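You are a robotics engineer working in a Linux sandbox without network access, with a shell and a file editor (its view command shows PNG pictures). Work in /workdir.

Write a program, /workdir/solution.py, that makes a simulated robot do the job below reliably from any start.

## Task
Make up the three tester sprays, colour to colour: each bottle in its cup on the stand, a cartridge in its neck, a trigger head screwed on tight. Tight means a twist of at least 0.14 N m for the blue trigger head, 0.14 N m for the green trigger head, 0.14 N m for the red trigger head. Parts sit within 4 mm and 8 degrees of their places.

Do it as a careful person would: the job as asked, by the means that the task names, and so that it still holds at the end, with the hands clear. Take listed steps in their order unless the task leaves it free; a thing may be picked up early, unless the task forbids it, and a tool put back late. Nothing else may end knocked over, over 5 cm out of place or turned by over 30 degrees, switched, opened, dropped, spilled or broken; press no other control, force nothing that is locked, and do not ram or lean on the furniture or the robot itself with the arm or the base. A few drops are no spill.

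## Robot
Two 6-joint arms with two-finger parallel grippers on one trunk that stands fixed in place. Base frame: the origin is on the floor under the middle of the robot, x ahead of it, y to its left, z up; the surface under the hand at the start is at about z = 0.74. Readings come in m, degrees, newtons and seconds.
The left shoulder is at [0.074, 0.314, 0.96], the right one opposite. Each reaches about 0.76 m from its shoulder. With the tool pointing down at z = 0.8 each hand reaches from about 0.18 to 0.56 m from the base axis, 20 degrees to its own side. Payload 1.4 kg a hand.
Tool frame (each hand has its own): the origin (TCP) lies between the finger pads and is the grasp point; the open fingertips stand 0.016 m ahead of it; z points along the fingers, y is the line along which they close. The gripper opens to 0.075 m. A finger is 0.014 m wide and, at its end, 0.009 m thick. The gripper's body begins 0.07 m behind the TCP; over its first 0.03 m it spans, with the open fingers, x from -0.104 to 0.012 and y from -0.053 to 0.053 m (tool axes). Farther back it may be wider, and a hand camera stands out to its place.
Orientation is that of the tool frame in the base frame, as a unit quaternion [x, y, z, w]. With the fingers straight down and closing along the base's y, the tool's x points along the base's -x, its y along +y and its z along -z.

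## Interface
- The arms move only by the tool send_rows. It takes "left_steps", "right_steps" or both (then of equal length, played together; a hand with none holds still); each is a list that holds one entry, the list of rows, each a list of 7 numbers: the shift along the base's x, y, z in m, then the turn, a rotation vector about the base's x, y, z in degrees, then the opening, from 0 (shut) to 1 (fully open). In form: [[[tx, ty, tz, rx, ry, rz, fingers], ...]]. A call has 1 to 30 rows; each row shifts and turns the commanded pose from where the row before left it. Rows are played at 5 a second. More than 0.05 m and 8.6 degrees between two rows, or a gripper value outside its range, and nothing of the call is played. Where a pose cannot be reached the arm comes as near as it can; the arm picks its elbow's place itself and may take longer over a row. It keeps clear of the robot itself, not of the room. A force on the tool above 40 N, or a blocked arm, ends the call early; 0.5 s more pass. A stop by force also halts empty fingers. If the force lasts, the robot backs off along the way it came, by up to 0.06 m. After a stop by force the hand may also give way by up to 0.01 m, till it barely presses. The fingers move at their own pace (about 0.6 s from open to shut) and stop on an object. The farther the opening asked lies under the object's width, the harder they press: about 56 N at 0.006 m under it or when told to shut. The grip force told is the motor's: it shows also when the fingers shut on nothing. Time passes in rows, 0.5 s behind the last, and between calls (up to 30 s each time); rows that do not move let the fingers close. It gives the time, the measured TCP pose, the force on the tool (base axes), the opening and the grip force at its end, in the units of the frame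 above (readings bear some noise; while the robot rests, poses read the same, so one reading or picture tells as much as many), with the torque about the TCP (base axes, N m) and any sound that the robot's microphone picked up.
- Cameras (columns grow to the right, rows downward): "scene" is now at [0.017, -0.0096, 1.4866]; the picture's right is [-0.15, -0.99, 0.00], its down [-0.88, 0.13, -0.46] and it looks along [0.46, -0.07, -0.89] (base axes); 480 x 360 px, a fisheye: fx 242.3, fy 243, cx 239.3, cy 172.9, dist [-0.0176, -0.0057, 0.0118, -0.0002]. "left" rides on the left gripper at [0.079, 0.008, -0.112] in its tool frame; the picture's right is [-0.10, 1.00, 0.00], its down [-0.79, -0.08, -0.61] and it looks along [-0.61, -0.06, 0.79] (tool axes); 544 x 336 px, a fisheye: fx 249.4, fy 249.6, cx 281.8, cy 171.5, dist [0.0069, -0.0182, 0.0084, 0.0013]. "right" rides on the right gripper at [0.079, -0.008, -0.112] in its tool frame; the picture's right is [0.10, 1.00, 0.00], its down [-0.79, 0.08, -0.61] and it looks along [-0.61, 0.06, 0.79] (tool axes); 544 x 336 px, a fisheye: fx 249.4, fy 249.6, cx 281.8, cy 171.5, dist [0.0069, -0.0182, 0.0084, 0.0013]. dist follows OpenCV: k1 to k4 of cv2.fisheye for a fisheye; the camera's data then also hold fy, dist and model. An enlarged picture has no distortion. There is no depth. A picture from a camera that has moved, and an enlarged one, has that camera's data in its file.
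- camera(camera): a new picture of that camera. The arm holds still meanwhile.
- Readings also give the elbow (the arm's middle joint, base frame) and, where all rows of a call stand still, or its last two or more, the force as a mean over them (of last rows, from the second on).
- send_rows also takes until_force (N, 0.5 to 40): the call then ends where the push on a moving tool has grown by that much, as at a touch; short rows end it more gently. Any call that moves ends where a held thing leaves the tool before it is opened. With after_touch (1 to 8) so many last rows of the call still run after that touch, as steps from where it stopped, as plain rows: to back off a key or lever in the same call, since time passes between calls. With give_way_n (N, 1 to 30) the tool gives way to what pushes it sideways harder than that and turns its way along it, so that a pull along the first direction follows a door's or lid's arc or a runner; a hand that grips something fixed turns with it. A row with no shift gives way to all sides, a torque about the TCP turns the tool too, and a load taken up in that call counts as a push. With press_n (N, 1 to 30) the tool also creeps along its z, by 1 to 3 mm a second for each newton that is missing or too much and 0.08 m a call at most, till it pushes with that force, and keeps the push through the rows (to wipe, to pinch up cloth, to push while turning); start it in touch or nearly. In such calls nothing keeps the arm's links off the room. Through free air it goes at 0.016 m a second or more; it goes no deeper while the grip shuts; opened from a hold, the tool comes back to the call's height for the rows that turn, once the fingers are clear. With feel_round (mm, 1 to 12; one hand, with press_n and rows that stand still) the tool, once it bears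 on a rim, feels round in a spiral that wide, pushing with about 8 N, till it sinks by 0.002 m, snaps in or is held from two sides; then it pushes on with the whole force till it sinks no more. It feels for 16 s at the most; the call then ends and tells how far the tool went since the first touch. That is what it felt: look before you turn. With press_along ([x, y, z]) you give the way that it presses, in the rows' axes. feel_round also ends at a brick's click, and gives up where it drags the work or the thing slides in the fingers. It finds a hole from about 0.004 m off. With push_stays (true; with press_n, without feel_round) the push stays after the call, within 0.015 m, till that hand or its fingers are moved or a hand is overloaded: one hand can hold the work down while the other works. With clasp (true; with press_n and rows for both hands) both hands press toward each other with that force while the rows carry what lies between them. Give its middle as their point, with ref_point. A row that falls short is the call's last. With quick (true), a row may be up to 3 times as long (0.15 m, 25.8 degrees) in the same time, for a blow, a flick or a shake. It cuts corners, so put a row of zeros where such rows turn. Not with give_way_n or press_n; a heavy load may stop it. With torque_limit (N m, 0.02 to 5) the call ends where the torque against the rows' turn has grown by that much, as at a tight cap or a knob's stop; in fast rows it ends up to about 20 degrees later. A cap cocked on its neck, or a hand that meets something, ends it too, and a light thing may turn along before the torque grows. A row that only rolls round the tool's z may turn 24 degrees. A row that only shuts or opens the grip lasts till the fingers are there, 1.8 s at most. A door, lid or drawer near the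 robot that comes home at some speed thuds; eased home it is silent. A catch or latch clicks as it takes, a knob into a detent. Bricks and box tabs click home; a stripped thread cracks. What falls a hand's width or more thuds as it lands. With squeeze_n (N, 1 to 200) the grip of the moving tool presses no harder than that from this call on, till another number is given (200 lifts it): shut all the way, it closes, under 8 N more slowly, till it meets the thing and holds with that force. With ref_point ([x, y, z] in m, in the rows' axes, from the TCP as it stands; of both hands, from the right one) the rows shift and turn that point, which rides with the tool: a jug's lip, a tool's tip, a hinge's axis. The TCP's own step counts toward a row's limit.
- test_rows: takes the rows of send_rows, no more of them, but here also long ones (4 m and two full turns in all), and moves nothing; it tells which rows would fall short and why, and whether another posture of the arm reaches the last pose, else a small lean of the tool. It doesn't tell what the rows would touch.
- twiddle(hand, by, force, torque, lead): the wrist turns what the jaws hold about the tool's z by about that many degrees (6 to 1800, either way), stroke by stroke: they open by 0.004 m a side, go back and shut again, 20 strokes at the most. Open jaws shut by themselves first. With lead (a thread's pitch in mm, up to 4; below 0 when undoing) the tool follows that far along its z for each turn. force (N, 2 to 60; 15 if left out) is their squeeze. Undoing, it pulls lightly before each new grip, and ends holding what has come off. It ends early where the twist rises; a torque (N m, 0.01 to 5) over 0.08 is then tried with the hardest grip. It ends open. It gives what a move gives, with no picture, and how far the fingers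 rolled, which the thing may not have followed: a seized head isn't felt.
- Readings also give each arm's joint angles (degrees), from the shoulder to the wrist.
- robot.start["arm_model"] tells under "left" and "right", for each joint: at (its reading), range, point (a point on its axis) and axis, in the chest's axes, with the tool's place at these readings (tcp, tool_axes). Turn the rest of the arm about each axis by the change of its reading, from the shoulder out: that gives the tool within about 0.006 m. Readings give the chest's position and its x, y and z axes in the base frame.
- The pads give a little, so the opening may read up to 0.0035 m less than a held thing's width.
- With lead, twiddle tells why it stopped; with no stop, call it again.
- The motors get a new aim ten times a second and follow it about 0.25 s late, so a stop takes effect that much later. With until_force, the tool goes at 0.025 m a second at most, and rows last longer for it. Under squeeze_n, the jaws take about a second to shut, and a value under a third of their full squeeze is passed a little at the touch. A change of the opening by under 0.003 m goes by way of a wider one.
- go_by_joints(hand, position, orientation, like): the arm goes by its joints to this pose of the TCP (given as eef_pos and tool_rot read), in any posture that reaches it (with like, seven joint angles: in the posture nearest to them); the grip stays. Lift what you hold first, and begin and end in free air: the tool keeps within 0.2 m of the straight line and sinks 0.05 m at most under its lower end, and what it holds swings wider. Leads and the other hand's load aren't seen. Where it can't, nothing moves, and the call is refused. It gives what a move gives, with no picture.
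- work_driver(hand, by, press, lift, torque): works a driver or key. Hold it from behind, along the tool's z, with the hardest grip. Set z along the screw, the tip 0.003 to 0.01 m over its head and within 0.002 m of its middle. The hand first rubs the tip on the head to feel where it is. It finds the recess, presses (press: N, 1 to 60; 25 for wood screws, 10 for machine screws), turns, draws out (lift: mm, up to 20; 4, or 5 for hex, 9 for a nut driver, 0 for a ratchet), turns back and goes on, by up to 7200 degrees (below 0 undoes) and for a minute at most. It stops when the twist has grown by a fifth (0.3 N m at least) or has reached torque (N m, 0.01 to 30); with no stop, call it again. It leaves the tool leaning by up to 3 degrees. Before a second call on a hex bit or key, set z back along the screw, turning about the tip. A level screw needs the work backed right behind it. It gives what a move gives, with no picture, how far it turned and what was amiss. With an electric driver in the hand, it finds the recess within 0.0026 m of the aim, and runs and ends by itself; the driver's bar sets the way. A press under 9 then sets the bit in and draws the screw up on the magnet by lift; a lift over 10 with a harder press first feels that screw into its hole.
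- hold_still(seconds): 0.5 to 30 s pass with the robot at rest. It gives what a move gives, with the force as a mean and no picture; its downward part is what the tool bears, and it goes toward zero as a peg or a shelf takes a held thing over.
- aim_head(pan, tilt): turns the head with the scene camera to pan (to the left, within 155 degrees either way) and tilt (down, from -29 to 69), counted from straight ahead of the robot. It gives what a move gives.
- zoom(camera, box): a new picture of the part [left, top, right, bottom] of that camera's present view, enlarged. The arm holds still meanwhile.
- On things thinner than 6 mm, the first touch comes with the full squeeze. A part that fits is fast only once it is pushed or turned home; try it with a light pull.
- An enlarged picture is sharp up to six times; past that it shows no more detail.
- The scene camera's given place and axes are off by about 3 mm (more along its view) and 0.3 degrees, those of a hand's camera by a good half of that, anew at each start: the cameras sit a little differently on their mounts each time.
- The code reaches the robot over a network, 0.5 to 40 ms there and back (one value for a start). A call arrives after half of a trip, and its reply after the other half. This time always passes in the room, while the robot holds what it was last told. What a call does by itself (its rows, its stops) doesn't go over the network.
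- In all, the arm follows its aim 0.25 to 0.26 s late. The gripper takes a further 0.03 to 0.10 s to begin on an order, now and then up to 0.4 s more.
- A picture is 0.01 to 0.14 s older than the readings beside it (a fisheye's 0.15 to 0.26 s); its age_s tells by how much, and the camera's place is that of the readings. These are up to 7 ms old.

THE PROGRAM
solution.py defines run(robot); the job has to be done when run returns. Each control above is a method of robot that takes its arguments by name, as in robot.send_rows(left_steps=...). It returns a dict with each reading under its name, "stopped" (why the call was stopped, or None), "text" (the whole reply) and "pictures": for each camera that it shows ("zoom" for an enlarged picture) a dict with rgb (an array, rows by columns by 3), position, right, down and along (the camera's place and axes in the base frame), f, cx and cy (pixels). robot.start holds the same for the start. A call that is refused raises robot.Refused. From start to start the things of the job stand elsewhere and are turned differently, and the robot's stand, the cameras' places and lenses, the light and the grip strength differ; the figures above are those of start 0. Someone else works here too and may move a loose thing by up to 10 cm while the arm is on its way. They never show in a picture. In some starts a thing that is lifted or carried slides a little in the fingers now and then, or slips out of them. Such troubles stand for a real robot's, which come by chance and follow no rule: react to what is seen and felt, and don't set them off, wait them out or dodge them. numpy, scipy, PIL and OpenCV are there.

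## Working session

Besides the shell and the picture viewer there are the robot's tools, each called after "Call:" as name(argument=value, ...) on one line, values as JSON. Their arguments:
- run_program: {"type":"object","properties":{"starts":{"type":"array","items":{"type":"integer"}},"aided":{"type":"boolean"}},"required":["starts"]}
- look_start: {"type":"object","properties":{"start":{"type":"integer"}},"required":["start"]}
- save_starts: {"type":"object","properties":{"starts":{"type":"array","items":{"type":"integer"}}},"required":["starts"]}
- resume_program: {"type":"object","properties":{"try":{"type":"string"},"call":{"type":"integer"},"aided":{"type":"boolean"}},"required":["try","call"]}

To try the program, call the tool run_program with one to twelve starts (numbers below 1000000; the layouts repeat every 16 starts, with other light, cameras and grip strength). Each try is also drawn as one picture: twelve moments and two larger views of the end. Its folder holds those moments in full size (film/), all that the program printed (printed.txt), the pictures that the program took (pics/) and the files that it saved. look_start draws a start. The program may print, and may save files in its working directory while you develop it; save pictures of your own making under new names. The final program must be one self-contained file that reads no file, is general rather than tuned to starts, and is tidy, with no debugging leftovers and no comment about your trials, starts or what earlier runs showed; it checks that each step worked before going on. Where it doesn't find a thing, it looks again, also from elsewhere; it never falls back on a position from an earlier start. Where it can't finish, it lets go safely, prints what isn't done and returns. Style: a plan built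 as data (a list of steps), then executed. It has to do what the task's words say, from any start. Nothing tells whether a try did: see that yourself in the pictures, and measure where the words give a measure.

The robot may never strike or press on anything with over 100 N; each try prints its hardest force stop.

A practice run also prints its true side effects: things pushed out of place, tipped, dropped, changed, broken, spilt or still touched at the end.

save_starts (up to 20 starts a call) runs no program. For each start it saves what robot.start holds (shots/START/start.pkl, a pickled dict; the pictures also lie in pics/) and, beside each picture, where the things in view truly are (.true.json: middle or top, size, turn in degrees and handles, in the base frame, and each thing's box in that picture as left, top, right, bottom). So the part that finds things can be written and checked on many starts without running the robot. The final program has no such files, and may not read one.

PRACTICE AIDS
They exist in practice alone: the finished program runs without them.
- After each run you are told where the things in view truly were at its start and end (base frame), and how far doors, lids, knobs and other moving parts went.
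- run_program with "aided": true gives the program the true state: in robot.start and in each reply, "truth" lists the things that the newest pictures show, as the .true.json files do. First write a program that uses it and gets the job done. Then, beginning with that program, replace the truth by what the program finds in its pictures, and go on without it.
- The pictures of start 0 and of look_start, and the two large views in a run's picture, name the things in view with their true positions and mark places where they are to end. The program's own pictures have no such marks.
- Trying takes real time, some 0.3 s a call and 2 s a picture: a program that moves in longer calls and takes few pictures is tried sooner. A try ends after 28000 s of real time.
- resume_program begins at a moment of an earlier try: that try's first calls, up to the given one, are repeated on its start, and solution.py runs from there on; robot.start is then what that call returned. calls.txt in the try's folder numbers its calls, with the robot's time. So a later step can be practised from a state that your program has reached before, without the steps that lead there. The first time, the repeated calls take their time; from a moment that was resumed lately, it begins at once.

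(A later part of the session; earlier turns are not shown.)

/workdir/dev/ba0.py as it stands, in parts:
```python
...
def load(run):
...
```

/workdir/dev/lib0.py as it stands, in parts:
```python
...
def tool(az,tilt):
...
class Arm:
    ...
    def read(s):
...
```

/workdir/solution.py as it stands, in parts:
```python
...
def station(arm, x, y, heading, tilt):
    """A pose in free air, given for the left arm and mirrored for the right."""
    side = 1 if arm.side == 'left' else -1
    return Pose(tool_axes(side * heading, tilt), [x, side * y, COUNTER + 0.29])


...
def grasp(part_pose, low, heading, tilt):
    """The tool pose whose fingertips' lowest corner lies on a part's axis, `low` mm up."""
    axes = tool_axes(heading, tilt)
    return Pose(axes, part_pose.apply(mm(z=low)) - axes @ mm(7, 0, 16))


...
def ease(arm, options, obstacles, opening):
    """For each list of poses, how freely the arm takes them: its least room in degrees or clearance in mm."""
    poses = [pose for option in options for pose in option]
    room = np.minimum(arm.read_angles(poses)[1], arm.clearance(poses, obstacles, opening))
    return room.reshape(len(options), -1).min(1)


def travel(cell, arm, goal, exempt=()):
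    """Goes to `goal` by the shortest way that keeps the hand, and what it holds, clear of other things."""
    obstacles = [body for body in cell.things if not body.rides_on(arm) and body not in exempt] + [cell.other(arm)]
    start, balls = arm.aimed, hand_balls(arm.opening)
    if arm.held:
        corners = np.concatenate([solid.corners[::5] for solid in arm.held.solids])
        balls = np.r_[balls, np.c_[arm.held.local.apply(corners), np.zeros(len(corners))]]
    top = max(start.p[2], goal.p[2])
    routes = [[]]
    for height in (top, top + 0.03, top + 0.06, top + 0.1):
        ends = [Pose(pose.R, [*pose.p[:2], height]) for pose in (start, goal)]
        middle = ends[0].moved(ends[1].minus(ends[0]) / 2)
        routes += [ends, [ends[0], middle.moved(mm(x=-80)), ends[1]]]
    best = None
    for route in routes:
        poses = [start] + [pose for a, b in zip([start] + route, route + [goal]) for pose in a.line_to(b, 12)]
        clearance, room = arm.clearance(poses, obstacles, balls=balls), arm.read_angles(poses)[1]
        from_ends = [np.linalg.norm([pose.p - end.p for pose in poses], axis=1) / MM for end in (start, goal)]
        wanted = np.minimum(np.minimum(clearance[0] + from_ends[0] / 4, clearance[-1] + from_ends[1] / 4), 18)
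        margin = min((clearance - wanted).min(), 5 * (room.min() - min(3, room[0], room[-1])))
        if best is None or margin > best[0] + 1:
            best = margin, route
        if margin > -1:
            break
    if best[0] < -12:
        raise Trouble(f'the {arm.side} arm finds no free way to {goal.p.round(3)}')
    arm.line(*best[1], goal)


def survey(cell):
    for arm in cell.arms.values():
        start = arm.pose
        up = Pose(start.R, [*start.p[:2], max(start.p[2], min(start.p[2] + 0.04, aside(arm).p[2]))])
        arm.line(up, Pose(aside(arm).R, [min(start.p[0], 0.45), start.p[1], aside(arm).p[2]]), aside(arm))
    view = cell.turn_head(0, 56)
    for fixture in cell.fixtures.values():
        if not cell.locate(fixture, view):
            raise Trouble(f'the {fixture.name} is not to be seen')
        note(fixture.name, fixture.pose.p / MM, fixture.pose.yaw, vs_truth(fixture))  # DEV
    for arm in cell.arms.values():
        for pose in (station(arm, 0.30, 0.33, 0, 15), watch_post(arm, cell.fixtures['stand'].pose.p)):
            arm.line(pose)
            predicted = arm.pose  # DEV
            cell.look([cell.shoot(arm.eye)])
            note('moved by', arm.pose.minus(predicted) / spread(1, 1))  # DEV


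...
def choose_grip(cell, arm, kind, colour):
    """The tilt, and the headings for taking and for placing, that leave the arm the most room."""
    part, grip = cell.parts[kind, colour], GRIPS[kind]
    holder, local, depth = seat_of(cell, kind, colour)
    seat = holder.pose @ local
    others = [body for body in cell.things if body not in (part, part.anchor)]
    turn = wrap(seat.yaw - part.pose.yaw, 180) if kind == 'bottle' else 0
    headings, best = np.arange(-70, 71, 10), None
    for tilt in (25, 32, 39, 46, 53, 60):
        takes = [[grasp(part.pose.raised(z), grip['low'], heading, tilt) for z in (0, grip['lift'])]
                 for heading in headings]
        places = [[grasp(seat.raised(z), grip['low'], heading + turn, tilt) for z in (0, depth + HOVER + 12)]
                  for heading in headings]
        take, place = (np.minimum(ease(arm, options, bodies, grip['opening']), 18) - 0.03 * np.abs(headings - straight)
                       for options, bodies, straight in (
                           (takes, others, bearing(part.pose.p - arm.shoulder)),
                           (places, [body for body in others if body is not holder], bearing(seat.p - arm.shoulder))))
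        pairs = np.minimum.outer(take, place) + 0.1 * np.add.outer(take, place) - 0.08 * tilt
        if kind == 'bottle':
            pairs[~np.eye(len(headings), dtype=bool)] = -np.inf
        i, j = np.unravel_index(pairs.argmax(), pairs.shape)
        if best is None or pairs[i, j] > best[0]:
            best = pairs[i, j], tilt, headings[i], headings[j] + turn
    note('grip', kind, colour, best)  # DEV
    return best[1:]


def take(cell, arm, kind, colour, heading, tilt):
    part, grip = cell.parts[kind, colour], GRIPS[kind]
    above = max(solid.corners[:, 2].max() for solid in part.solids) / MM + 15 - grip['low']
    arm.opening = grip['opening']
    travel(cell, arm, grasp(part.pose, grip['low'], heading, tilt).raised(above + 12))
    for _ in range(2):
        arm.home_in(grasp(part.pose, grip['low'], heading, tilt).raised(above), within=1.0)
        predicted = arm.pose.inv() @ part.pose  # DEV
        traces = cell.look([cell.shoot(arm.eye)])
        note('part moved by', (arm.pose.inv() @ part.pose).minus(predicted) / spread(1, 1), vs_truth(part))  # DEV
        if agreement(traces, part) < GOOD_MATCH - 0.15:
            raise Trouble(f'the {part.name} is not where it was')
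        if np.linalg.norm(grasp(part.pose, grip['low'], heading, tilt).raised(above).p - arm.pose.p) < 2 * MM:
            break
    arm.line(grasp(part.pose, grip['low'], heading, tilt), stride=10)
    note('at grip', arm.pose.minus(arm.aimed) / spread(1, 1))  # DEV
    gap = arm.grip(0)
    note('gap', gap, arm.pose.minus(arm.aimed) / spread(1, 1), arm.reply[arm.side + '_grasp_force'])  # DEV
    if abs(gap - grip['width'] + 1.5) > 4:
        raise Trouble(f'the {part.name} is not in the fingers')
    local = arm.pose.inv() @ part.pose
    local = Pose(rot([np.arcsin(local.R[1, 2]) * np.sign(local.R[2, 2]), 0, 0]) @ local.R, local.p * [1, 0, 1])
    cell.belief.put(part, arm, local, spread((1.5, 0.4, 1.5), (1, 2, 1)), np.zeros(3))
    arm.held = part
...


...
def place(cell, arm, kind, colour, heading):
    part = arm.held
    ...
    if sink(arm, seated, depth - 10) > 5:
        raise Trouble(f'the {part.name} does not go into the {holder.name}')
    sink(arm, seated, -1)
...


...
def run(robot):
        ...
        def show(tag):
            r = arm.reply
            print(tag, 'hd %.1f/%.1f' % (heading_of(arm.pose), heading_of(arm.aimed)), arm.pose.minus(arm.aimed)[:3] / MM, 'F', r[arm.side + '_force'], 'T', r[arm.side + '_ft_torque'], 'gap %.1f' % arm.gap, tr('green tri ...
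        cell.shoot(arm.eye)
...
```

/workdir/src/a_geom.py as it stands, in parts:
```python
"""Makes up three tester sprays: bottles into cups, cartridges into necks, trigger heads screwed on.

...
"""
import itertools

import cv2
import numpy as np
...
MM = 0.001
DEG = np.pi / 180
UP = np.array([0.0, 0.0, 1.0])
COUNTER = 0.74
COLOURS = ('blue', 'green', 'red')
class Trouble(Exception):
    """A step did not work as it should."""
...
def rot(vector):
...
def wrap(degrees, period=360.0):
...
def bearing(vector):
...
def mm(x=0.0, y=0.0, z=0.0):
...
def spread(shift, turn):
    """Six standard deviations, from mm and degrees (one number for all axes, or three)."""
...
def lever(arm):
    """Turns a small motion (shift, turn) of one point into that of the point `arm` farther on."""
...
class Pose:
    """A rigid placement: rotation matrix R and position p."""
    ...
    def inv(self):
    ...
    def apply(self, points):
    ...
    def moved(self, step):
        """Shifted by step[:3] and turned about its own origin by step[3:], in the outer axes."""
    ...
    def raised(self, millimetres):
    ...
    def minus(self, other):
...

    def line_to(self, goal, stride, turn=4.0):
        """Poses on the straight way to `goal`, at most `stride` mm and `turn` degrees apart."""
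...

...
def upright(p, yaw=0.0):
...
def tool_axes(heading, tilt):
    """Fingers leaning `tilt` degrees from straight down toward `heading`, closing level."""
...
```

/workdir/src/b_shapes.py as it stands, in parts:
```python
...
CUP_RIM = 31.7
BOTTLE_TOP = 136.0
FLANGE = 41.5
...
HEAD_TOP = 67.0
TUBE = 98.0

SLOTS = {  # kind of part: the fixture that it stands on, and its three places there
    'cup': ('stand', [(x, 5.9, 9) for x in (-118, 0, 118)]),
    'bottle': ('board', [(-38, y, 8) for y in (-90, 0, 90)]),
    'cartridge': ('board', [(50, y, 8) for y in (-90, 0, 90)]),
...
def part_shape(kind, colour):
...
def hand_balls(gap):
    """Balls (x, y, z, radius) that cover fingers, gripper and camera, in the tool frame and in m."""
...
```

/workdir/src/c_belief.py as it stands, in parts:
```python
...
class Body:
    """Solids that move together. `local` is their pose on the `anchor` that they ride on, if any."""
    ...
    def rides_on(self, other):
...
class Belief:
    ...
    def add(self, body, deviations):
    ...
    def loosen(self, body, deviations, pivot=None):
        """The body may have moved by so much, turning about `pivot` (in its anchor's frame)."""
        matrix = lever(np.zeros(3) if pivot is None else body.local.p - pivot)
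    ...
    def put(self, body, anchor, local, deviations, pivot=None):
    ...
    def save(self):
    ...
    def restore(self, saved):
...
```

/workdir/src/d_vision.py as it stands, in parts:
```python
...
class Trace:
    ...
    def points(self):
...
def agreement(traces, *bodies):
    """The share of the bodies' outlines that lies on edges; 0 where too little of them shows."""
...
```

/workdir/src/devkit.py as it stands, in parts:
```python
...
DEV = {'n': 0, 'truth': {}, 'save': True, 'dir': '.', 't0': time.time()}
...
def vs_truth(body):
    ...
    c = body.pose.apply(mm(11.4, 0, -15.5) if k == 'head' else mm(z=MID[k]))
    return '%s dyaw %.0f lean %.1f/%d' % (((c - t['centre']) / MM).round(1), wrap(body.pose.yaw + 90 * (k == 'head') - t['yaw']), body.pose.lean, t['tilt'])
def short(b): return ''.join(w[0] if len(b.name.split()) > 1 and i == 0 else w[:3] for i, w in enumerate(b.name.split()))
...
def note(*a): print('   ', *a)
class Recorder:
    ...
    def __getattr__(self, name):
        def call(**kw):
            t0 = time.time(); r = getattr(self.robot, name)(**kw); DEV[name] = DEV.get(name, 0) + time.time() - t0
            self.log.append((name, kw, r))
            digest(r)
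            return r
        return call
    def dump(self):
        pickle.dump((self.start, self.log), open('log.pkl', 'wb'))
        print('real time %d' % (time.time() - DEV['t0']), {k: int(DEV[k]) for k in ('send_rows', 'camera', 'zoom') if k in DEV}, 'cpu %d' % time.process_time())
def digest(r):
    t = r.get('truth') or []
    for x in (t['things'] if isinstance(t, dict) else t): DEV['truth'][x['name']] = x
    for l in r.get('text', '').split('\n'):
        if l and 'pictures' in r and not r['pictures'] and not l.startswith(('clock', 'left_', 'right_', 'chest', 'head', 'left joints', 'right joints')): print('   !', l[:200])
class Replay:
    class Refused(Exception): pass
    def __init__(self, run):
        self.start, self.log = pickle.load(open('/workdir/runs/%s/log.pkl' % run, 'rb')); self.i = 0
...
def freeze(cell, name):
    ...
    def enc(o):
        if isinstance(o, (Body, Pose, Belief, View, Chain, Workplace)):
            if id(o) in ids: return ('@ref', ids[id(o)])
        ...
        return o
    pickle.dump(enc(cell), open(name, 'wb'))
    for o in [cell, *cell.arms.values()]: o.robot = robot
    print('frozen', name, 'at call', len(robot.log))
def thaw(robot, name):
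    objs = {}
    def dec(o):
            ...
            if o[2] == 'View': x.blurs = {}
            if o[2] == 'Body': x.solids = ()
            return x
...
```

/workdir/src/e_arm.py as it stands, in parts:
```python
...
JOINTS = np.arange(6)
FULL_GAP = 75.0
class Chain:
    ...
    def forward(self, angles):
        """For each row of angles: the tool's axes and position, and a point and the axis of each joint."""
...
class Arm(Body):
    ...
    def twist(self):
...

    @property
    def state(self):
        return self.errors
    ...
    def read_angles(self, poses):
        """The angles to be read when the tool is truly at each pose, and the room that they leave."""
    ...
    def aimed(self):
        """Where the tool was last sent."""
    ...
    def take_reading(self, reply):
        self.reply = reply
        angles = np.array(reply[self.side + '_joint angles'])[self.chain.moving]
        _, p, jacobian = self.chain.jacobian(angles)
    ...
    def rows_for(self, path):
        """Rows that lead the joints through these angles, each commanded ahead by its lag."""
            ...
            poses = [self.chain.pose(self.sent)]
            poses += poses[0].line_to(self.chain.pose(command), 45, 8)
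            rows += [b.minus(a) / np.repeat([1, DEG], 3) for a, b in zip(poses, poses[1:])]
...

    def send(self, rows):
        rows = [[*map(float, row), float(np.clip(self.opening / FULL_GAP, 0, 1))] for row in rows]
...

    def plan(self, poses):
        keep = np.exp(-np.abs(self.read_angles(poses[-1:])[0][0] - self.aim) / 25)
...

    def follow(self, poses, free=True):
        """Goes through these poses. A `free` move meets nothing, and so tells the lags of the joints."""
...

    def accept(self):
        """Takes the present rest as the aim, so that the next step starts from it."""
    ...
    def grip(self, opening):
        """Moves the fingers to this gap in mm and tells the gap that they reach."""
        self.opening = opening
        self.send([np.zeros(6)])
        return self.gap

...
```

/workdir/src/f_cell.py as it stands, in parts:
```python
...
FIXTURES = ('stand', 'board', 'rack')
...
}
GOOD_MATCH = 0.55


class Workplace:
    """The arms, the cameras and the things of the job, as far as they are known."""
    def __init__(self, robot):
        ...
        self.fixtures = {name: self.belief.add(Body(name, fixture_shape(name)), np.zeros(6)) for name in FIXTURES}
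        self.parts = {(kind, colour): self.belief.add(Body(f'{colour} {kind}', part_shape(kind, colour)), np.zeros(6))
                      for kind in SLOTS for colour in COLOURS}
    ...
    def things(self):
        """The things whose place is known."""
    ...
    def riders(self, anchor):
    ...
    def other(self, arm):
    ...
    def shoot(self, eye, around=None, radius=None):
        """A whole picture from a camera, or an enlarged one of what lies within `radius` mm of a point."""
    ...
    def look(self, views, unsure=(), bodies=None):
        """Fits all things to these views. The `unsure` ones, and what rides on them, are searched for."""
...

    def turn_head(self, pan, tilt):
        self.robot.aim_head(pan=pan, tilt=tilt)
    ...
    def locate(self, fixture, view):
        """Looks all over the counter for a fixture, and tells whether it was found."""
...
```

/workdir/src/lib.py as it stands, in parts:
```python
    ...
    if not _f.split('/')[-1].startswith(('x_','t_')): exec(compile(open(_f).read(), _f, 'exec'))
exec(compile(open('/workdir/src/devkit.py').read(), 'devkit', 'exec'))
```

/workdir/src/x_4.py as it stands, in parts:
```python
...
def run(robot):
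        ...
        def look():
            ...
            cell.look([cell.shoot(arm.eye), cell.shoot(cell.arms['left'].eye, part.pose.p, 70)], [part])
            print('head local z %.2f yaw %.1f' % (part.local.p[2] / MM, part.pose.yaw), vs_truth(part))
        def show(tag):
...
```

```bash
cd /workdir/src; mkdir -p old; cp *.py old/; python3 - <<'EOF'
s=open('a_geom.py').read()
s=s.replace("import itertools\n","import itertools\nfrom collections import namedtuple\n")
a=s.index("    def line_to("); b=s.index("    @property\n    def yaw")
s=s[:a]+'''    def line_to(self, goal, stride, turn=7.0):
        """Tool poses on the straight way to `goal`, `stride` mm and `turn` degrees apart at most, facing forward."""
        swing = goal.heading - self.heading
        step = goal.turned(-swing, goal.p).minus(self)
        angle = np.hypot(swing, np.linalg.norm(step[3:]) / DEG)
        count = int(max(np.linalg.norm(step[:3]) / MM / stride, angle / turn)) + 1
        shares = np.arange(1, count + 1) / count
        return [self.moved(step * share).moved(np.r_[0, 0, 0, 0, 0, swing * share * DEG]) for share in shares]

    @property
    def heading(self):
        """Of a tool: the way that it faces, across the line along which its fingers close."""
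        return bearing(np.cross(self.R[:, 1], UP))

'''+s[b:]
open('a_geom.py','w').write(s)

s=open('b_shapes.py').read()
s=s.replace("TUBE = 98.0\n","TUBE = 98.0\nTHREAD_TOP = 126.5\nTHREAD_PITCH = 3.0\nTHREAD_TURN = 540.0\n")
open('b_shapes.py','w').write(s)

s=open('e_arm.py').read()
a=s.index("    def send(self, rows)"); b=s.index("    def plan(self")
s=s[:a]+'''    def send(self, rows, **limits):
        """Plays the rows and a rest. Tells whether one of the `limits` ended them; any other stop is Trouble."""
        rows = [[*map(float, row), float(np.clip(self.opening / FULL_GAP, 0, 1))] for row in [*rows, np.zeros(6)]]
        for first in range(0, len(rows), 30):
            reply = self.robot.send_rows(**{self.side + '_steps': [rows[first:first + 30]]}, **limits)
            self.take_reading(reply)
            if reply['stopped']:
                self.aim = self.sent = self.turning = self.angles
                self.trim, self.run = np.zeros((2, 6))
                if limits and 'torque' in reply['stopped']:
                    return True
                raise Trouble(f"the {self.side} arm {reply['stopped']}")
        return False

'''+s[b:]
a=s.index("    def follow(self"); b=s.index("    def accept(self")
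s=s[:a]+'''    def follow(self, poses, free=True, **limits):
        """Goes through these poses. A `free` move meets nothing, and so tells the lags of the joints."""
        before = self.angles
        ended = self.send(self.rows_for(self.plan(poses)), **limits)
        sliding = free & (self.run > 1.5) & ((self.angles - before) * self.way > 0.5)
        self.lag[(self.way > 0) * 1, JOINTS] += 0.15 * sliding * np.clip(self.sent - self.angles - self.lead, -0.5, 0.5)
        return ended

    def line(self, *goals, stride=30, free=True):
        """Goes straight through these poses."""
        starts = (self.aimed,) + goals
        self.follow([pose for a, b in zip(starts, goals) for pose in a.line_to(b, stride)], free)

    def home_in(self, goal, point, within):
        """Comes down to rest at `goal`, exact to `within` mm at a point that rides with the tool.

        A run-up takes up each joint's friction and play; from then on the joints only creep onward.
        """
        *path, angles = self.plan(self.aimed.line_to(goal, 20))
        change = self.read_angles([goal.raised(-10)])[0][0] - angles
        way = np.where(np.abs(change) > 0.3, np.sign(change), self.way)
        if path or np.any(way != self.way) or ((self.angles - angles) * way).max() > 0.6:
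            run_up = change + way * np.maximum(1.0 - np.abs(change), 0)
            self.send(self.rows_for(path + [angles - run_up * share for share in (1, 1, 0.6, 0.3, 0.1)]))
        self.creep(goal, goal.inv().apply(point), within)

    def creep(self, goal, point, within):
        """Nears `goal` by small steps in which no joint turns back; `point` is in the tool's frame."""
        scale = spread((0.25, 0.25, 0.8), 0.5)
        for _ in range(4):
            miss = lever(self.pose.R @ point) @ goal.minus(self.pose)
            note('     creep', miss / spread(1, 1))  # DEV
            effect = lever(self.pose.apply(point)) @ self.twist()[:, :6] * self.way
            step = nnls(np.r_[effect / scale[:, None], np.eye(6)], np.r_[miss / scale, np.zeros(6)])[0]
            size, gain = np.linalg.norm(np.array([miss, effect @ step]) * [1, 1, 0.3, 0.015, 0.015, 0.015], axis=1) / MM
            if size < within or gain < within / 3:
                break
            self.accept()
            self.send(self.rows_for([self.angles + 0.9 * step * self.way]))
        self.accept()

'''+s[b:]
s=s.replace("""        self.opening = opening
        self.send([np.zeros(6)])
""","""        self.opening = opening
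        self.send([])
""")
s=s.replace("""        self.reply = reply
""","""        self.reply = reply  # DEV
        self.twist_felt = reply[self.side + '_ft_torque'][2]
""")
s=s.replace("poses[0].line_to(self.chain.pose(command), 45, 8)","poses[0].line_to(self.chain.pose(command), 48, 8.2)")
open('e_arm.py','w').write(s)

s=open('f_cell.py').read()
s=s.replace('''class Workplace:''','''class Part(Body):
    """A cup, bottle, cartridge or trigger head. A head also has the degrees it was turned on, and the twist felt."""

    def __init__(self, kind, colour):
        super().__init__(f'{colour} {kind}', part_shape(kind, colour))
        self.kind, self.colour, self.screwed, self.twist_felt = kind, colour, 0.0, 0.0


class Workplace:''')
s=s.replace("""self.belief.add(Body(f'{colour} {kind}', part_shape(kind, colour)), np.zeros(6))""","self.belief.add(Part(kind, colour), np.zeros(6))")
s=s.replace('''    def turn_head(self''','''    def confirm(self, views, wanted, unsure=()):
        """Looks, and keeps what was learned only if each wanted thing is seen about where it was believed."""
        before = self.belief.save()
        traces = self.look(views, unsure)
        note('confirm', [(body.name, int(100 * agreement(traces, body))) for body in wanted])  # DEV
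        for body in wanted:
            if agreement(traces, body) < FAIR_MATCH:
                self.belief.restore(before)
                raise Trouble(f'the {body.name} is not seen where it should be')

    def turn_head(self''')
s=s.replace("GOOD_MATCH = 0.55\n","GOOD_MATCH = 0.55\nFAIR_MATCH = 0.36\n")
open('f_cell.py','w').write(s)
EOF
cat > g_job.py <<'EOF'
# ---------------------------------------------------------------- moving about

def station(arm, x, y, heading, tilt):
    """A pose in free air, given for the left arm and mirrored for the right."""
    side = 1 if arm.side == 'left' else -1
    return Pose(tool_axes(side * heading, tilt), [x, side * y, COUNTER + 0.29])


def aside(arm):
    return station(arm, 0.25, 0.46, 15, 25)


def watch_post(arm, thing):
    """Where an idle hand looks at a thing through its open fingers."""
    post = station(arm, 0.30, 0.29, 0, 0)
    return Pose(tool_axes(bearing(thing.pose.p - post.p), 40), post.p)


def grasp(part_pose, low, heading, tilt):
    """The tool pose whose fingertips' lowest corner lies on a part's axis, `low` mm up."""
    axes = tool_axes(heading, tilt)
    return Pose(axes, part_pose.apply(mm(z=low)) - axes @ mm(7, 0, 16))


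def top_of(bodies):
    return max(body.pose.apply(solid.corners)[:, 2].max() for body in bodies for solid in body.solids)


def ease(arm, options, obstacles, opening):
    """For each list of poses, how freely the arm takes them: its least room in degrees or clearance in mm."""
    poses = [pose for option in options for pose in option]
    room = np.minimum(arm.read_angles(poses)[1], arm.clearance(poses, obstacles, opening))
    return room.reshape(len(options), -1).min(1)


def travel(cell, arm, goal):
    """Goes to `goal` by the shortest way that keeps the hand, and what it holds, clear of other things."""
    obstacles = [body for body in cell.things if not body.rides_on(arm)] + [cell.other(arm)]
    start, balls = arm.aimed, hand_balls(arm.opening)
    if arm.held:
        corners = np.concatenate([solid.corners[::5] for solid in arm.held.solids])
        balls = np.r_[balls, np.c_[arm.held.local.apply(corners), np.zeros(len(corners))]]
    top = max(start.p[2], goal.p[2])
    routes = [[]]
    for height in (top, top + 0.03, top + 0.06, top + 0.1):
        ends = [Pose(pose.R, [*pose.p[:2], height]) for pose in (start, goal)]
        way = ends[0].line_to(ends[1], 20)
        routes += [ends, [ends[0], way[len(way) // 2].moved(mm(x=-80)), ends[1]]]
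    best = None
    for route in routes:
        poses = [start] + [pose for a, b in zip([start] + route, route + [goal]) for pose in a.line_to(b, 12)]
        clearance, room = arm.clearance(poses, obstacles, balls=balls), arm.read_angles(poses)[1]
        from_ends = [np.linalg.norm([pose.p - end.p for pose in poses], axis=1) / MM for end in (start, goal)]
        wanted = np.minimum(np.minimum(clearance[0] + from_ends[0] / 4, clearance[-1] + from_ends[1] / 4), 18)
        margin = min((clearance - wanted).min(), 5 * (room.min() - min(3, room[0], room[-1])))
        if best is None or margin > best[0] + 1:
            best = margin, route
        if margin > -1:
            break
    note('route', len(best[1]), round(best[0])) if best[0] < -1 else 0  # DEV
    if best[0] < -12:
        raise Trouble(f'the {arm.side} arm finds no free way to {goal.p.round(3)}')
    arm.line(*best[1], goal)


def stand_by(cell, arm, thing):
    """Puts an idle hand where it watches a thing."""
    post, arm.opening = watch_post(arm, thing), FULL_GAP
    if np.abs(post.minus(arm.aimed) / spread(10, 6)).max() > 1:
        travel(cell, arm, post)


def close_up(cell, eye, *points):
    """An enlarged picture that takes in these points."""
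    low, high = np.min(points, 0), np.max(points, 0)
    return cell.shoot(eye, (low + high) / 2, np.linalg.norm(high - low) / MM / 2 + 35)


def survey(cell):
    """Clears the view, finds stand, board and rack, and lets each hand's camera see them."""
    for arm in cell.arms.values():
        start = arm.pose
        up = Pose(start.R, [*start.p[:2], max(start.p[2], min(start.p[2] + 0.04, aside(arm).p[2]))])
        arm.line(up, Pose(aside(arm).R, [min(start.p[0], 0.45), start.p[1], aside(arm).p[2]]), aside(arm))
    view = cell.turn_head(0, 56)
    for fixture in cell.fixtures.values():
        if not cell.locate(fixture, view):
            raise Trouble(f'the {fixture.name} is not to be seen')
        note(fixture.name, fixture.pose.p / MM, fixture.pose.yaw, vs_truth(fixture))  # DEV
    for arm in cell.arms.values():
        for pose in (station(arm, 0.30, 0.33, 0, 15), watch_post(arm, cell.fixtures['stand'])):
            arm.line(pose)
            predicted = arm.pose  # DEV
            cell.look([cell.shoot(arm.eye)])
            note('moved by', arm.pose.minus(predicted) / spread(1, 1))  # DEV


# ---------------------------------------------------------------- carrying parts

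# In mm. low, width, opening: where the fingertips hold the part, its width there and the gap to take it with.
# lift: the way out of its store. tip: its lower end. seat: its height on the holder. depth: how far it sinks
# there from the first touch. slack: how exactly it has to be lined up.
Kind = namedtuple('Kind', 'low width opening lift tip holder seat depth slack')
KINDS = {
    'bottle': Kind(118.5, 25.3, 52, 45, 0, 'cup', 0, CUP_RIM, 1.6),
    'cartridge': Kind(43.0, 23.2, 50, 40, 0, 'bottle', BOTTLE_TOP - FLANGE, FLANGE, 0.9),
    'head': Kind(5.0, 34.7, 62, 112, -TUBE, 'bottle', THREAD_TOP, 119, 1.5),
}
HOVER = 7.0


def holder_of(cell, part):
    return cell.parts[KINDS[part.kind].holder, part.colour]


def seat_of(cell, part):
    return holder_of(cell, part).pose @ Pose(p=mm(z=KINDS[part.kind].seat))


def safe_height(cell, part):
    """How far (mm) over its seat a part clears everything on the stand."""
    over_seat = (top_of(cell.riders(cell.fixtures['stand'])) - seat_of(cell, part).p[2]) / MM
    return over_seat - KINDS[part.kind].tip + 16


def choose_grip(cell, arm, part):
    """The tilt, and the headings for taking and for placing, that leave the arm the most room."""
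    kind, seat = KINDS[part.kind], seat_of(cell, part)
    others = [body for body in cell.things if body not in (part, part.anchor)]
    taking = placing = np.arange(-100.0, 101, 10)
    best_take, best_place = bearing(part.pose.p - arm.shoulder), bearing(seat.p - arm.shoulder)
    if part.kind == 'bottle':
        placing = taking + wrap(seat.yaw - part.pose.yaw, 180)
    if part.kind == 'head':
        taking, best_place = wrap(part.pose.yaw + np.array([-8, 0, 8, 172, 180, 188])), best_place + 50
    best = None
    for tilt in (25, 32, 39, 46, 53, 60):
        takes = [[grasp(part.pose.raised(z), kind.low, heading, tilt) for z in (0, kind.lift)] for heading in taking]
        places = [[grasp(seat.raised(z), kind.low, heading, tilt) for z in (0, safe_height(cell, part))]
                  for heading in placing]
        take = np.minimum(ease(arm, takes, others, kind.opening), 18) - 0.03 * np.abs(taking - best_take)
        place = ease(arm, places, [body for body in others if not body.rides_on(holder_of(cell, part))], kind.opening)
        place = np.minimum(place, 18) - 0.03 * np.abs(placing - best_place)
        pairs = np.minimum.outer(take, place) + 0.1 * np.add.outer(take, place) - 0.08 * tilt
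        if part.kind == 'bottle':
            pairs[~np.eye(len(taking), dtype=bool)] = -np.inf
        i, j = np.unravel_index(pairs.argmax(), pairs.shape)
        if best is None or pairs[i, j] > best[0]:
            best = pairs[i, j], tilt, taking[i], placing[j]
    note('grip', part.name, np.array(best))  # DEV
    return best[1:]


def close_on(arm, part, goal, width):
    """Comes down around a part and shuts the fingers on it."""
    over = Pose(goal.R, [*goal.p[:2], arm.aimed.p[2] - 3 * MM])
    arm.line(over, goal.raised(1), stride=12)
    arm.creep(goal, np.zeros(3), 1.2) if part.anchor.name in FIXTURES else None
    note('at grip', arm.pose.minus(goal) / spread(1, 1))  # DEV
    if arm.pose.p[2] - goal.p[2] > 9 * MM:
        raise Trouble(f'the fingers do not get down around the {part.name}')
    gap = arm.grip(0)
    note('gap', round(gap, 1), arm.pose.minus(goal) / spread(1, 1), arm.reply[arm.side + '_grasp_force'], vs_truth(part))  # DEV
    if abs(gap - width) > 3.5:
        raise Trouble(f'the {part.name} is not in the fingers')


def take(cell, arm, part, heading, tilt):
    kind = KINDS[part.kind]
    above = (top_of([part]) - part.pose.p[2]) / MM + 18 - kind.low
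    arm.opening = kind.opening
    for _ in range(3):
        over = grasp(part.pose, kind.low, heading, tilt).raised(above)
        if np.linalg.norm(over.p - arm.aimed.p) < 7 * MM:
            break
        travel(cell, arm, over)
        predicted = arm.pose.inv() @ part.pose  # DEV
        cell.confirm([cell.shoot(arm.eye)], [part])
        note('part moved by', (arm.pose.inv() @ part.pose).minus(predicted) / spread(1, 1), vs_truth(part))  # DEV
    close_on(arm, part, grasp(part.pose, kind.low, heading, tilt), kind.width)
    local = arm.pose.inv() @ part.pose
    local = Pose(rot([np.arcsin(local.R[1, 2]) * np.sign(local.R[2, 2]), 0, 0]) @ local.R, local.p * [1, 0, 1])
    cell.belief.put(part, arm, local, spread((1.5, 0.4, 1.5), (1, 2, 1)), np.zeros(3))
    arm.held = part
    arm.line(arm.aimed.raised(kind.lift), stride=14, free=False)


def watch_held(cell, arm):
    """Sees how the held part lies in the fingers and over its holder, with the cameras of both hands."""
    part, holder = arm.held, holder_of(cell, arm.held)
    predicted = part.local  # DEV
    cell.belief.loosen(part, spread((0.3, 0.02, 0.3), (0.05, 0.4, 0.05)), np.zeros(3))
    views = [cell.shoot(arm.eye), close_up(cell, cell.other(arm).eye, arm.pose.p, holder.pose.p + mm(z=KINDS[part.kind].seat / 2))]
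    cell.confirm(views, [part, holder], [part])
    note('slid', part.local.minus(predicted) / spread(1, 1), 'gap %.1f' % arm.gap, vs_truth(part))  # DEV


def line_up(cell, arm, heading):
    """Brings the held part upright and exactly over its seat."""
    part, kind = arm.held, KINDS[arm.held.kind]
    yaw, tip = part.pose.yaw + heading - arm.pose.heading, mm(z=kind.tip)

    def over_seat(height):
        seat = seat_of(cell, part)
        return upright(seat.p, yaw + wrap(seat.yaw - yaw, 180) * (part.kind == 'bottle')).raised(height)

    stand_by(cell, cell.other(arm), holder_of(cell, part))
    travel(cell, arm, over_seat(safe_height(cell, part)) @ part.local.inv())
    watch_held(cell, arm)
    for _ in range(4):
        goal = over_seat(kind.depth + HOVER)
        arm.home_in(goal @ part.local.inv(), goal.apply(tip), 0.7 * kind.slack)
        watch_held(cell, arm)
        miss = part.pose.apply(tip) - over_seat(kind.depth + HOVER).apply(tip)
        doubt = cell.belief.doubt(part, holder_of(cell, part), part.pose.apply(tip))[1]  # DEV
        note('miss', miss / MM, 'lean %.1f' % part.pose.lean, 'sd', np.sqrt(np.diag(doubt))[:3] / MM)  # DEV
        if np.linalg.norm(miss[:2]) < kind.slack * MM and part.pose.lean < 1.5:
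            break


def sink(cell, arm, height):
    """Lowers the held part to `height` mm over its seat, and tells whether it got there."""
    part = arm.held
    goal = arm.aimed.raised(height - ((arm.aimed @ part.local).p - seat_of(cell, part).p)[2] / MM)
    arm.line(goal, stride=8, free=False)
    note('sink', height, arm.pose.minus(goal) / spread(1, 1), arm.reply[arm.side + '_force'], vs_truth(part))  # DEV
    return arm.pose.p[2] - goal.p[2] < 7 * MM


def let_go(arm, opening, rise):
    arm.grip(opening)
    arm.held = None
    arm.line(arm.aimed.raised(rise), stride=14)


def inspect(cell, arm, part):
    """Looks at a part on the stand with the cameras of both hands."""
    holder = holder_of(cell, part)
    top = [*part.pose.p[:2], top_of([part])]
    views = [cell.shoot(arm.eye), close_up(cell, cell.other(arm).eye, top, holder.pose.p + mm(z=KINDS[part.kind].seat / 2))]
    cell.confirm(views, [part], [part])
    note('seen', part.local.p / MM, 'lean %.1f' % part.local.lean, 'yaw %.1f' % part.local.yaw, vs_truth(part))  # DEV


def is_seated(cell, part):
    off = part.local.p / MM - [0, 0, KINDS[part.kind].seat - part.screwed * THREAD_PITCH / 360]
    return part.anchor is holder_of(cell, part) and np.abs(off).max() < 3 and part.local.lean < 4


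def transfer(cell, part):
    """Takes a part from where it stands and sets it into its holder."""
    arm, kind, holder = cell.arms['right' if part.kind == 'head' else 'left'], KINDS[part.kind], holder_of(cell, part)
    tilt, taking, placing = choose_grip(cell, arm, part)
    stand_by(cell, cell.other(arm), holder)
    take(cell, arm, part, taking, tilt)
    for _ in range(3):
        line_up(cell, arm, placing)
        if sink(cell, arm, kind.depth - 13) and sink(cell, arm, -1.5):
            break
        arm.line(arm.aimed.raised(kind.depth + 15 - ((arm.aimed @ part.local).p - seat_of(cell, part).p)[2] / MM), stride=10)
    else:
        raise Trouble(f'the {part.name} does not go into the {holder.name}')
    cell.belief.put(part, holder, upright(mm(z=kind.seat), part.pose.yaw - holder.pose.yaw), spread((0.7, 0.7, 3), (1, 1, 2)))
    if part.kind == 'head':
        stroke(cell, arm, part, stroke_length(cell, arm, part, arm.aimed, 78))
    let_go(arm, kind.opening, 78 if part.kind == 'head' else 45)
    inspect(cell, arm, part)


# ---------------------------------------------------------------- screwing

BODY_GRIP = 47.0
BODY_WIDTH = 23.0
BODY_OPENING = 50.0
BODY_RISE = 34.0
RISING_TWIST = 0.22
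TIGHT_TWIST = 0.5  # as read: the 0.14 N m that are asked for, the wrist's own friction and a margin


def stroke_length(cell, arm, head, start, rise):
    """How many degrees the hand can turn clockwise about a head from this pose, and still rise off it."""
    others = [body for body in cell.things if not body.rides_on(holder_of(cell, head))]
    options = [[start.turned(-angle, head.pose.p).raised(z) for z in (0, rise)] for angle in range(0, 190, 5)]
    return 5.0 * max(np.r_[ease(arm, options, others, BODY_OPENING) > 3, False].argmin() - 1, 0)


def stroke(cell, arm, head, length):
    """Turns the gripped head clockwise by that many degrees, or till it is tight; slowly where it may come tight."""
    bottle, start, first, turned = head.anchor, arm.aimed, arm.pose.heading, 0.0
    head.twist_felt = 0.0
    while turned < length - 0.5 and head.twist_felt < TIGHT_TWIST:
        step = max(THREAD_TURN - 55 - head.screwed - turned, 15) if head.twist_felt < RISING_TWIST else 4
        angles = np.linspace(turned, min(turned + step, length), 2 + int(min(step, length - turned) / 7))[1:]
        poses = [start.turned(-angle, head.pose.p).raised(-1.5 - angle * THREAD_PITCH / 360) for angle in angles]
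        arm.follow(poses, free=False, torque_limit=0.45)
        turned, head.twist_felt = first - arm.aimed.heading, arm.twist_felt
        note('turned %.0f of %.0f, all %.0f' % (turned, length, head.screwed + turned), arm.pose.minus(arm.aimed)[:3] / MM, arm.reply[arm.side + '_force'], arm.twist_felt, vs_truth(head))  # DEV
    turned = first - arm.pose.heading
    head.screwed += turned
    head.local = head.local.turned(-turned, head.local.p).raised(-turned * THREAD_PITCH / 360)
    cell.belief.loosen(head, spread((0.2, 0.2, 0.8), (0.3, 0.3, 4)))
    cell.belief.loosen(bottle, spread((0.5, 0.5, 0.05), (0.4, 0.4, 3)))


def choose_stroke(cell, head, last):
    """The arm, heading and tilt for the longest stroke with the fingers on the flanks of a head."""
    options = []
    for arm in cell.arms.values():
        middle = bearing(head.pose.p - arm.shoulder) + 35
        flush = middle + wrap(head.pose.yaw - middle, 180)
        for skew, tilt in itertools.product((0, 10), (16, 24, 32, 42)):
            length = stroke_length(cell, arm, head, grasp(head.pose, BODY_GRIP, flush - skew, tilt), BODY_RISE)
            worth = min(length + skew * (length > 0), max(THREAD_TURN + 60 - head.screwed, 70))
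            options.append((worth - 2 * skew - 0.1 * abs(tilt - 28) + 15 * (arm is last), arm, skew, flush, tilt))
    return max(options, key=lambda option: option[0])[1:]


def is_tight(cell, head):
    return is_seated(cell, head) and head.twist_felt >= TIGHT_TWIST and head.screwed > THREAD_TURN - 60


def tighten(cell, head):
    """Screws a head down stroke by stroke, with whichever hand can turn it the farthest."""
    arm = cell.arms['right']
    for _ in range(14):
        arm, skew, heading, tilt = choose_stroke(cell, head, arm)
        note('stroke', arm.side, skew, round(heading), tilt)  # DEV
        stand_by(cell, cell.other(arm), head)
        arm.opening = BODY_OPENING
        travel(cell, arm, grasp(head.pose, BODY_GRIP, heading - skew, tilt).raised(BODY_RISE))
        cell.confirm([cell.shoot(arm.eye)], [head], [head])
        heading += wrap(head.pose.yaw - heading, 180) - skew
        close_on(arm, head, grasp(upright(head.pose.p), BODY_GRIP, heading, tilt), BODY_WIDTH)
        head.local = head.local.turned(-skew, head.local.p)
        head.screwed += skew
        stroke(cell, arm, head, stroke_length(cell, arm, head, arm.aimed, BODY_RISE))
        let_go(arm, BODY_OPENING, BODY_RISE)
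        if head.twist_felt >= TIGHT_TWIST:
            break
    inspect(cell, arm, head)

EOF
cat > x_6.py <<'EOF'
def run(robot):
    robot = Recorder(robot)
    cell = None
    try:
        cell = Workplace(robot)
        survey(cell)
        order = sorted(COLOURS, key=lambda c: cell.parts['cup', c].pose.p[1])
        steps = [(transfer, is_seated, cell.parts[k, c]) for k in ('bottle', 'cartridge') for c in order]
        steps += [(*act, cell.parts['head', c]) for c in order[::-1] for act in ((transfer, is_seated), (tighten, is_tight))]
        for k, (act, done, part) in enumerate(steps):
            print('STEP', k, act.__name__, part.name, 'clock', cell.arms['left'].reply['clock'], cell.arms['right'].reply['clock'], 'call', len(robot.log))
            freeze(cell, 'cell%02d.pkl' % k)
            act(cell, part)
            print('DONE', done(cell, part))
        for arm in cell.arms.values(): stand_by(cell, arm, cell.fixtures['stand'])
    except Trouble as t:
        print('TROUBLE', t)
        freeze(cell, 'cell.pkl')
        for cam in ('left', 'right', 'scene'): robot.camera(camera=cam)
    finally:
        robot.dump()
EOF
python3 - <<'EOF'
s=open('/workdir/src/devkit.py').read()
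s=s.replace("isinstance(o, (Body, Pose, Belief, View, Chain, Workplace))","isinstance(o, (Body, Pose, Belief, View, Chain, Workplace))")
s=s.replace("if o[2] == 'Body': x.solids = ()","if o[2] in ('Body', 'Part'): x.solids = ()")
s=s.replace("""    for x in (t['things'] if isinstance(t, dict) else t): DEV['truth'][x['name']] = x
""","""    for x in (t['things'] if isinstance(t, dict) else t):
        old = DEV['truth'].get(x['name'])
        if old and 'centre' in x and not x['name'].endswith(('bottle', 'cartridge', 'head')) and np.linalg.norm(np.subtract(old['centre'], x['centre'])) > 0.0025:
            print('   MOVED', x['name'], old['centre'], old.get('yaw'), '->', x['centre'], x.get('yaw'))
        DEV['truth'][x['name']] = x
""")
s=s.replace("    print('frozen', name, 'at call', len(robot.log))\n","")
s=s.replace("""            self.log.append((name, kw, r))
""","""            self.log.append((name, kw, r))
            if DEV.get('trace'): print('      >', name, r.get('clock'))
""")
s=s.replace("pickle.dump(enc(cell), open(name, 'wb'))","DEV['save'] and pickle.dump(enc(cell), open(name, 'wb'))")
s=s.replace("pickle.dump((self.start, self.log), open('log.pkl', 'wb'))","DEV['save'] and pickle.dump((self.start, self.log), open('log.pkl', 'wb'))")
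open('/workdir/src/devkit.py','w').write(s)
EOF
python3 - <<'EOF'
import pickle
s,log=pickle.load(open('/workdir/runs/012_start4/log.pkl','rb'))
print({k:v for k,v in log[0][2].items() if k not in('truth','text')})
print(log[0][2]['text'][:900])
p=log[1][2]['pictures']['left'] if log[1][0]=='camera' else None
for n,kw,r in log[:4]:
    if r['pictures']:
        for k,p in r['pictures'].items(): print(n,kw,k,{a:(b if a!='rgb' else b.shape) for a,b in p.items()})
import json,glob
t=json.load(open(glob.glob('/workdir/shots/3/**/*scene*.true.json',recursive=True)[0])); print(type(t), t if isinstance(t,list) and 0 else '', [ (x['name'],x['centre'],x.get('yaw')) for x in (t['things'] if isinstance(t,dict) else t)])
EOF
```

```text
{'stopped': None, 'clock': 562.5, 'left_eef_pos': [0.3069, 0.2936, 1.0406], 'left_tool_rot': [0.51, 0.784, -0.152, 0.321], 'left_force': [-0.6, -1.2, -2.2], 'left_ft_torque': [0.07, 0.02, 0.03], 'left_finger_gap': 0.0495, 'left_grasp_force': 0.1, 'left_joint angles': [-15.7, -16.6, 0.0, 108.2, 74.7, 50.4, -76.9], 'left_elbow': [0.0086, 0.2875, 1.2128], 'right_eef_pos': [0.4398, 0.0152, 0.9902], 'right_tool_rot': [0.159, 0.918, -0.046, 0.361], 'right_force': [-3.4, -5.5, -3.5], 'right_ft_torque': [0.05, 0.02, 0.05], 'right_finger_gap': 0.0602, 'right_grasp_force': 0.0, 'right_joint angles': [48.1, 36.4, 0.0, 58.6, 63.9, 128.0, 60.3], 'right_elbow': [0.1785, -0.1678, 1.174], "right joints allow a turn about the tool's z of": [50.0, -180.0], 'chest position': [0.0001, 0.0002, 0.9599], 'chest axes': [[1.0, 0.0, 0.0], [0.0, 1.0, 0.0], [0.0, 0.0, 1.0]], 'head pan, tilt': [0.0, 56.1], 'pictures': {}}
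clock: 562.5
left_eef_pos: [0.3069, 0.2936, 1.0406]
left_tool_rot: [0.51, 0.784, -0.152, 0.321]
left_force: [-0.6, -1.2, -2.2]
left_ft_torque: [0.07, 0.02, 0.03]
left_finger_gap: 0.0495
left_grasp_force: 0.1
left_joint angles: [-15.7, -16.6, 0.0, 108.2, 74.7, 50.4, -76.9]
left_elbow: [0.0086, 0.2875, 1.2128]
right_eef_pos: [0.4398, 0.0152, 0.9902]
right_tool_rot: [0.159, 0.918, -0.046, 0.361]
right_force: [-3.4, -5.5, -3.5]
right_ft_torque: [0.05, 0.02, 0.05]
right_finger_gap: 0.0602
right_grasp_force: 0.0
right_joint angles: [48.1, 36.4, 0.0, 58.6, 63.9, 128.0, 60.3]
right_elbow: [0.1785, -0.1678, 1.174]
right joints allow a turn about the tool's z of: [50.0, -180.0]
chest position: [0.0001, 0.0002, 0.9599]
chest axes: [[1.0, 0.0, 0.0], [0.0, 1.0, 0.0], [0.0, 0.0, 1.0]]
head pan, tilt: [0.0, 56.1]
camera {'camera': 'left'} left {'position': array([0.3204, 0.0472, 1.0268]), 'right': array([0.4259, 0.9045, 0.0223]), 'down': array([ 0.277 , -0.1539,  0.9485]), 'along': array([ 0.8613, -0.3978, -0.316 ]), 'f': 249.4, 'cx': 281.8, 'cy': 171.5, 'fy': 249.6, 'dist': array([ 0.0069, -0.0182,  0.0084,  0.0013]), 'model': 'fisheye', 'age_s': 0.204, 'rgb': (336, 544, 3)}
<class 'dict'>  [('tester stand', [0.451, 0.027, 0.76], -114.0), ('blue tester bottle', [0.46, 0.353, 0.816], -90.0), ('blue cartridge', [0.55, 0.265, 0.774], -90.0), ('green tester bottle', [0.55, 0.353, 0.816], -90.0), ('green cartridge', [0.37, 0.265, 0.774], -90.0), ('red tester bottle', [0.37, 0.353, 0.816], -90.0), ('red cartridge', [0.46, 0.265, 0.774], -90.0), ('blue trigger head', [0.545, -0.297, 0.836], 5.0), ('green trigger head', [0.456, -0.305, 0.836], 5.0), ('red trigger head', [0.366, -0.314, 0.836], 5.0), ('sprayer board', [0.455, -0.294, 0.796], -85.0), ('shelf divider', [0.36, 0.547, 0.775], 0.0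), ('tester leaflet', [0.741, -0.02, 0.873], -84.0), ('shelf divider', [0.41, 0.547, 0.775], 0.0), ('bath cleaner card', [0.294, 0.724, 0.778], -90.0), ('shelf divider', [0.46, 0.547, 0.775], 0.0)]
```

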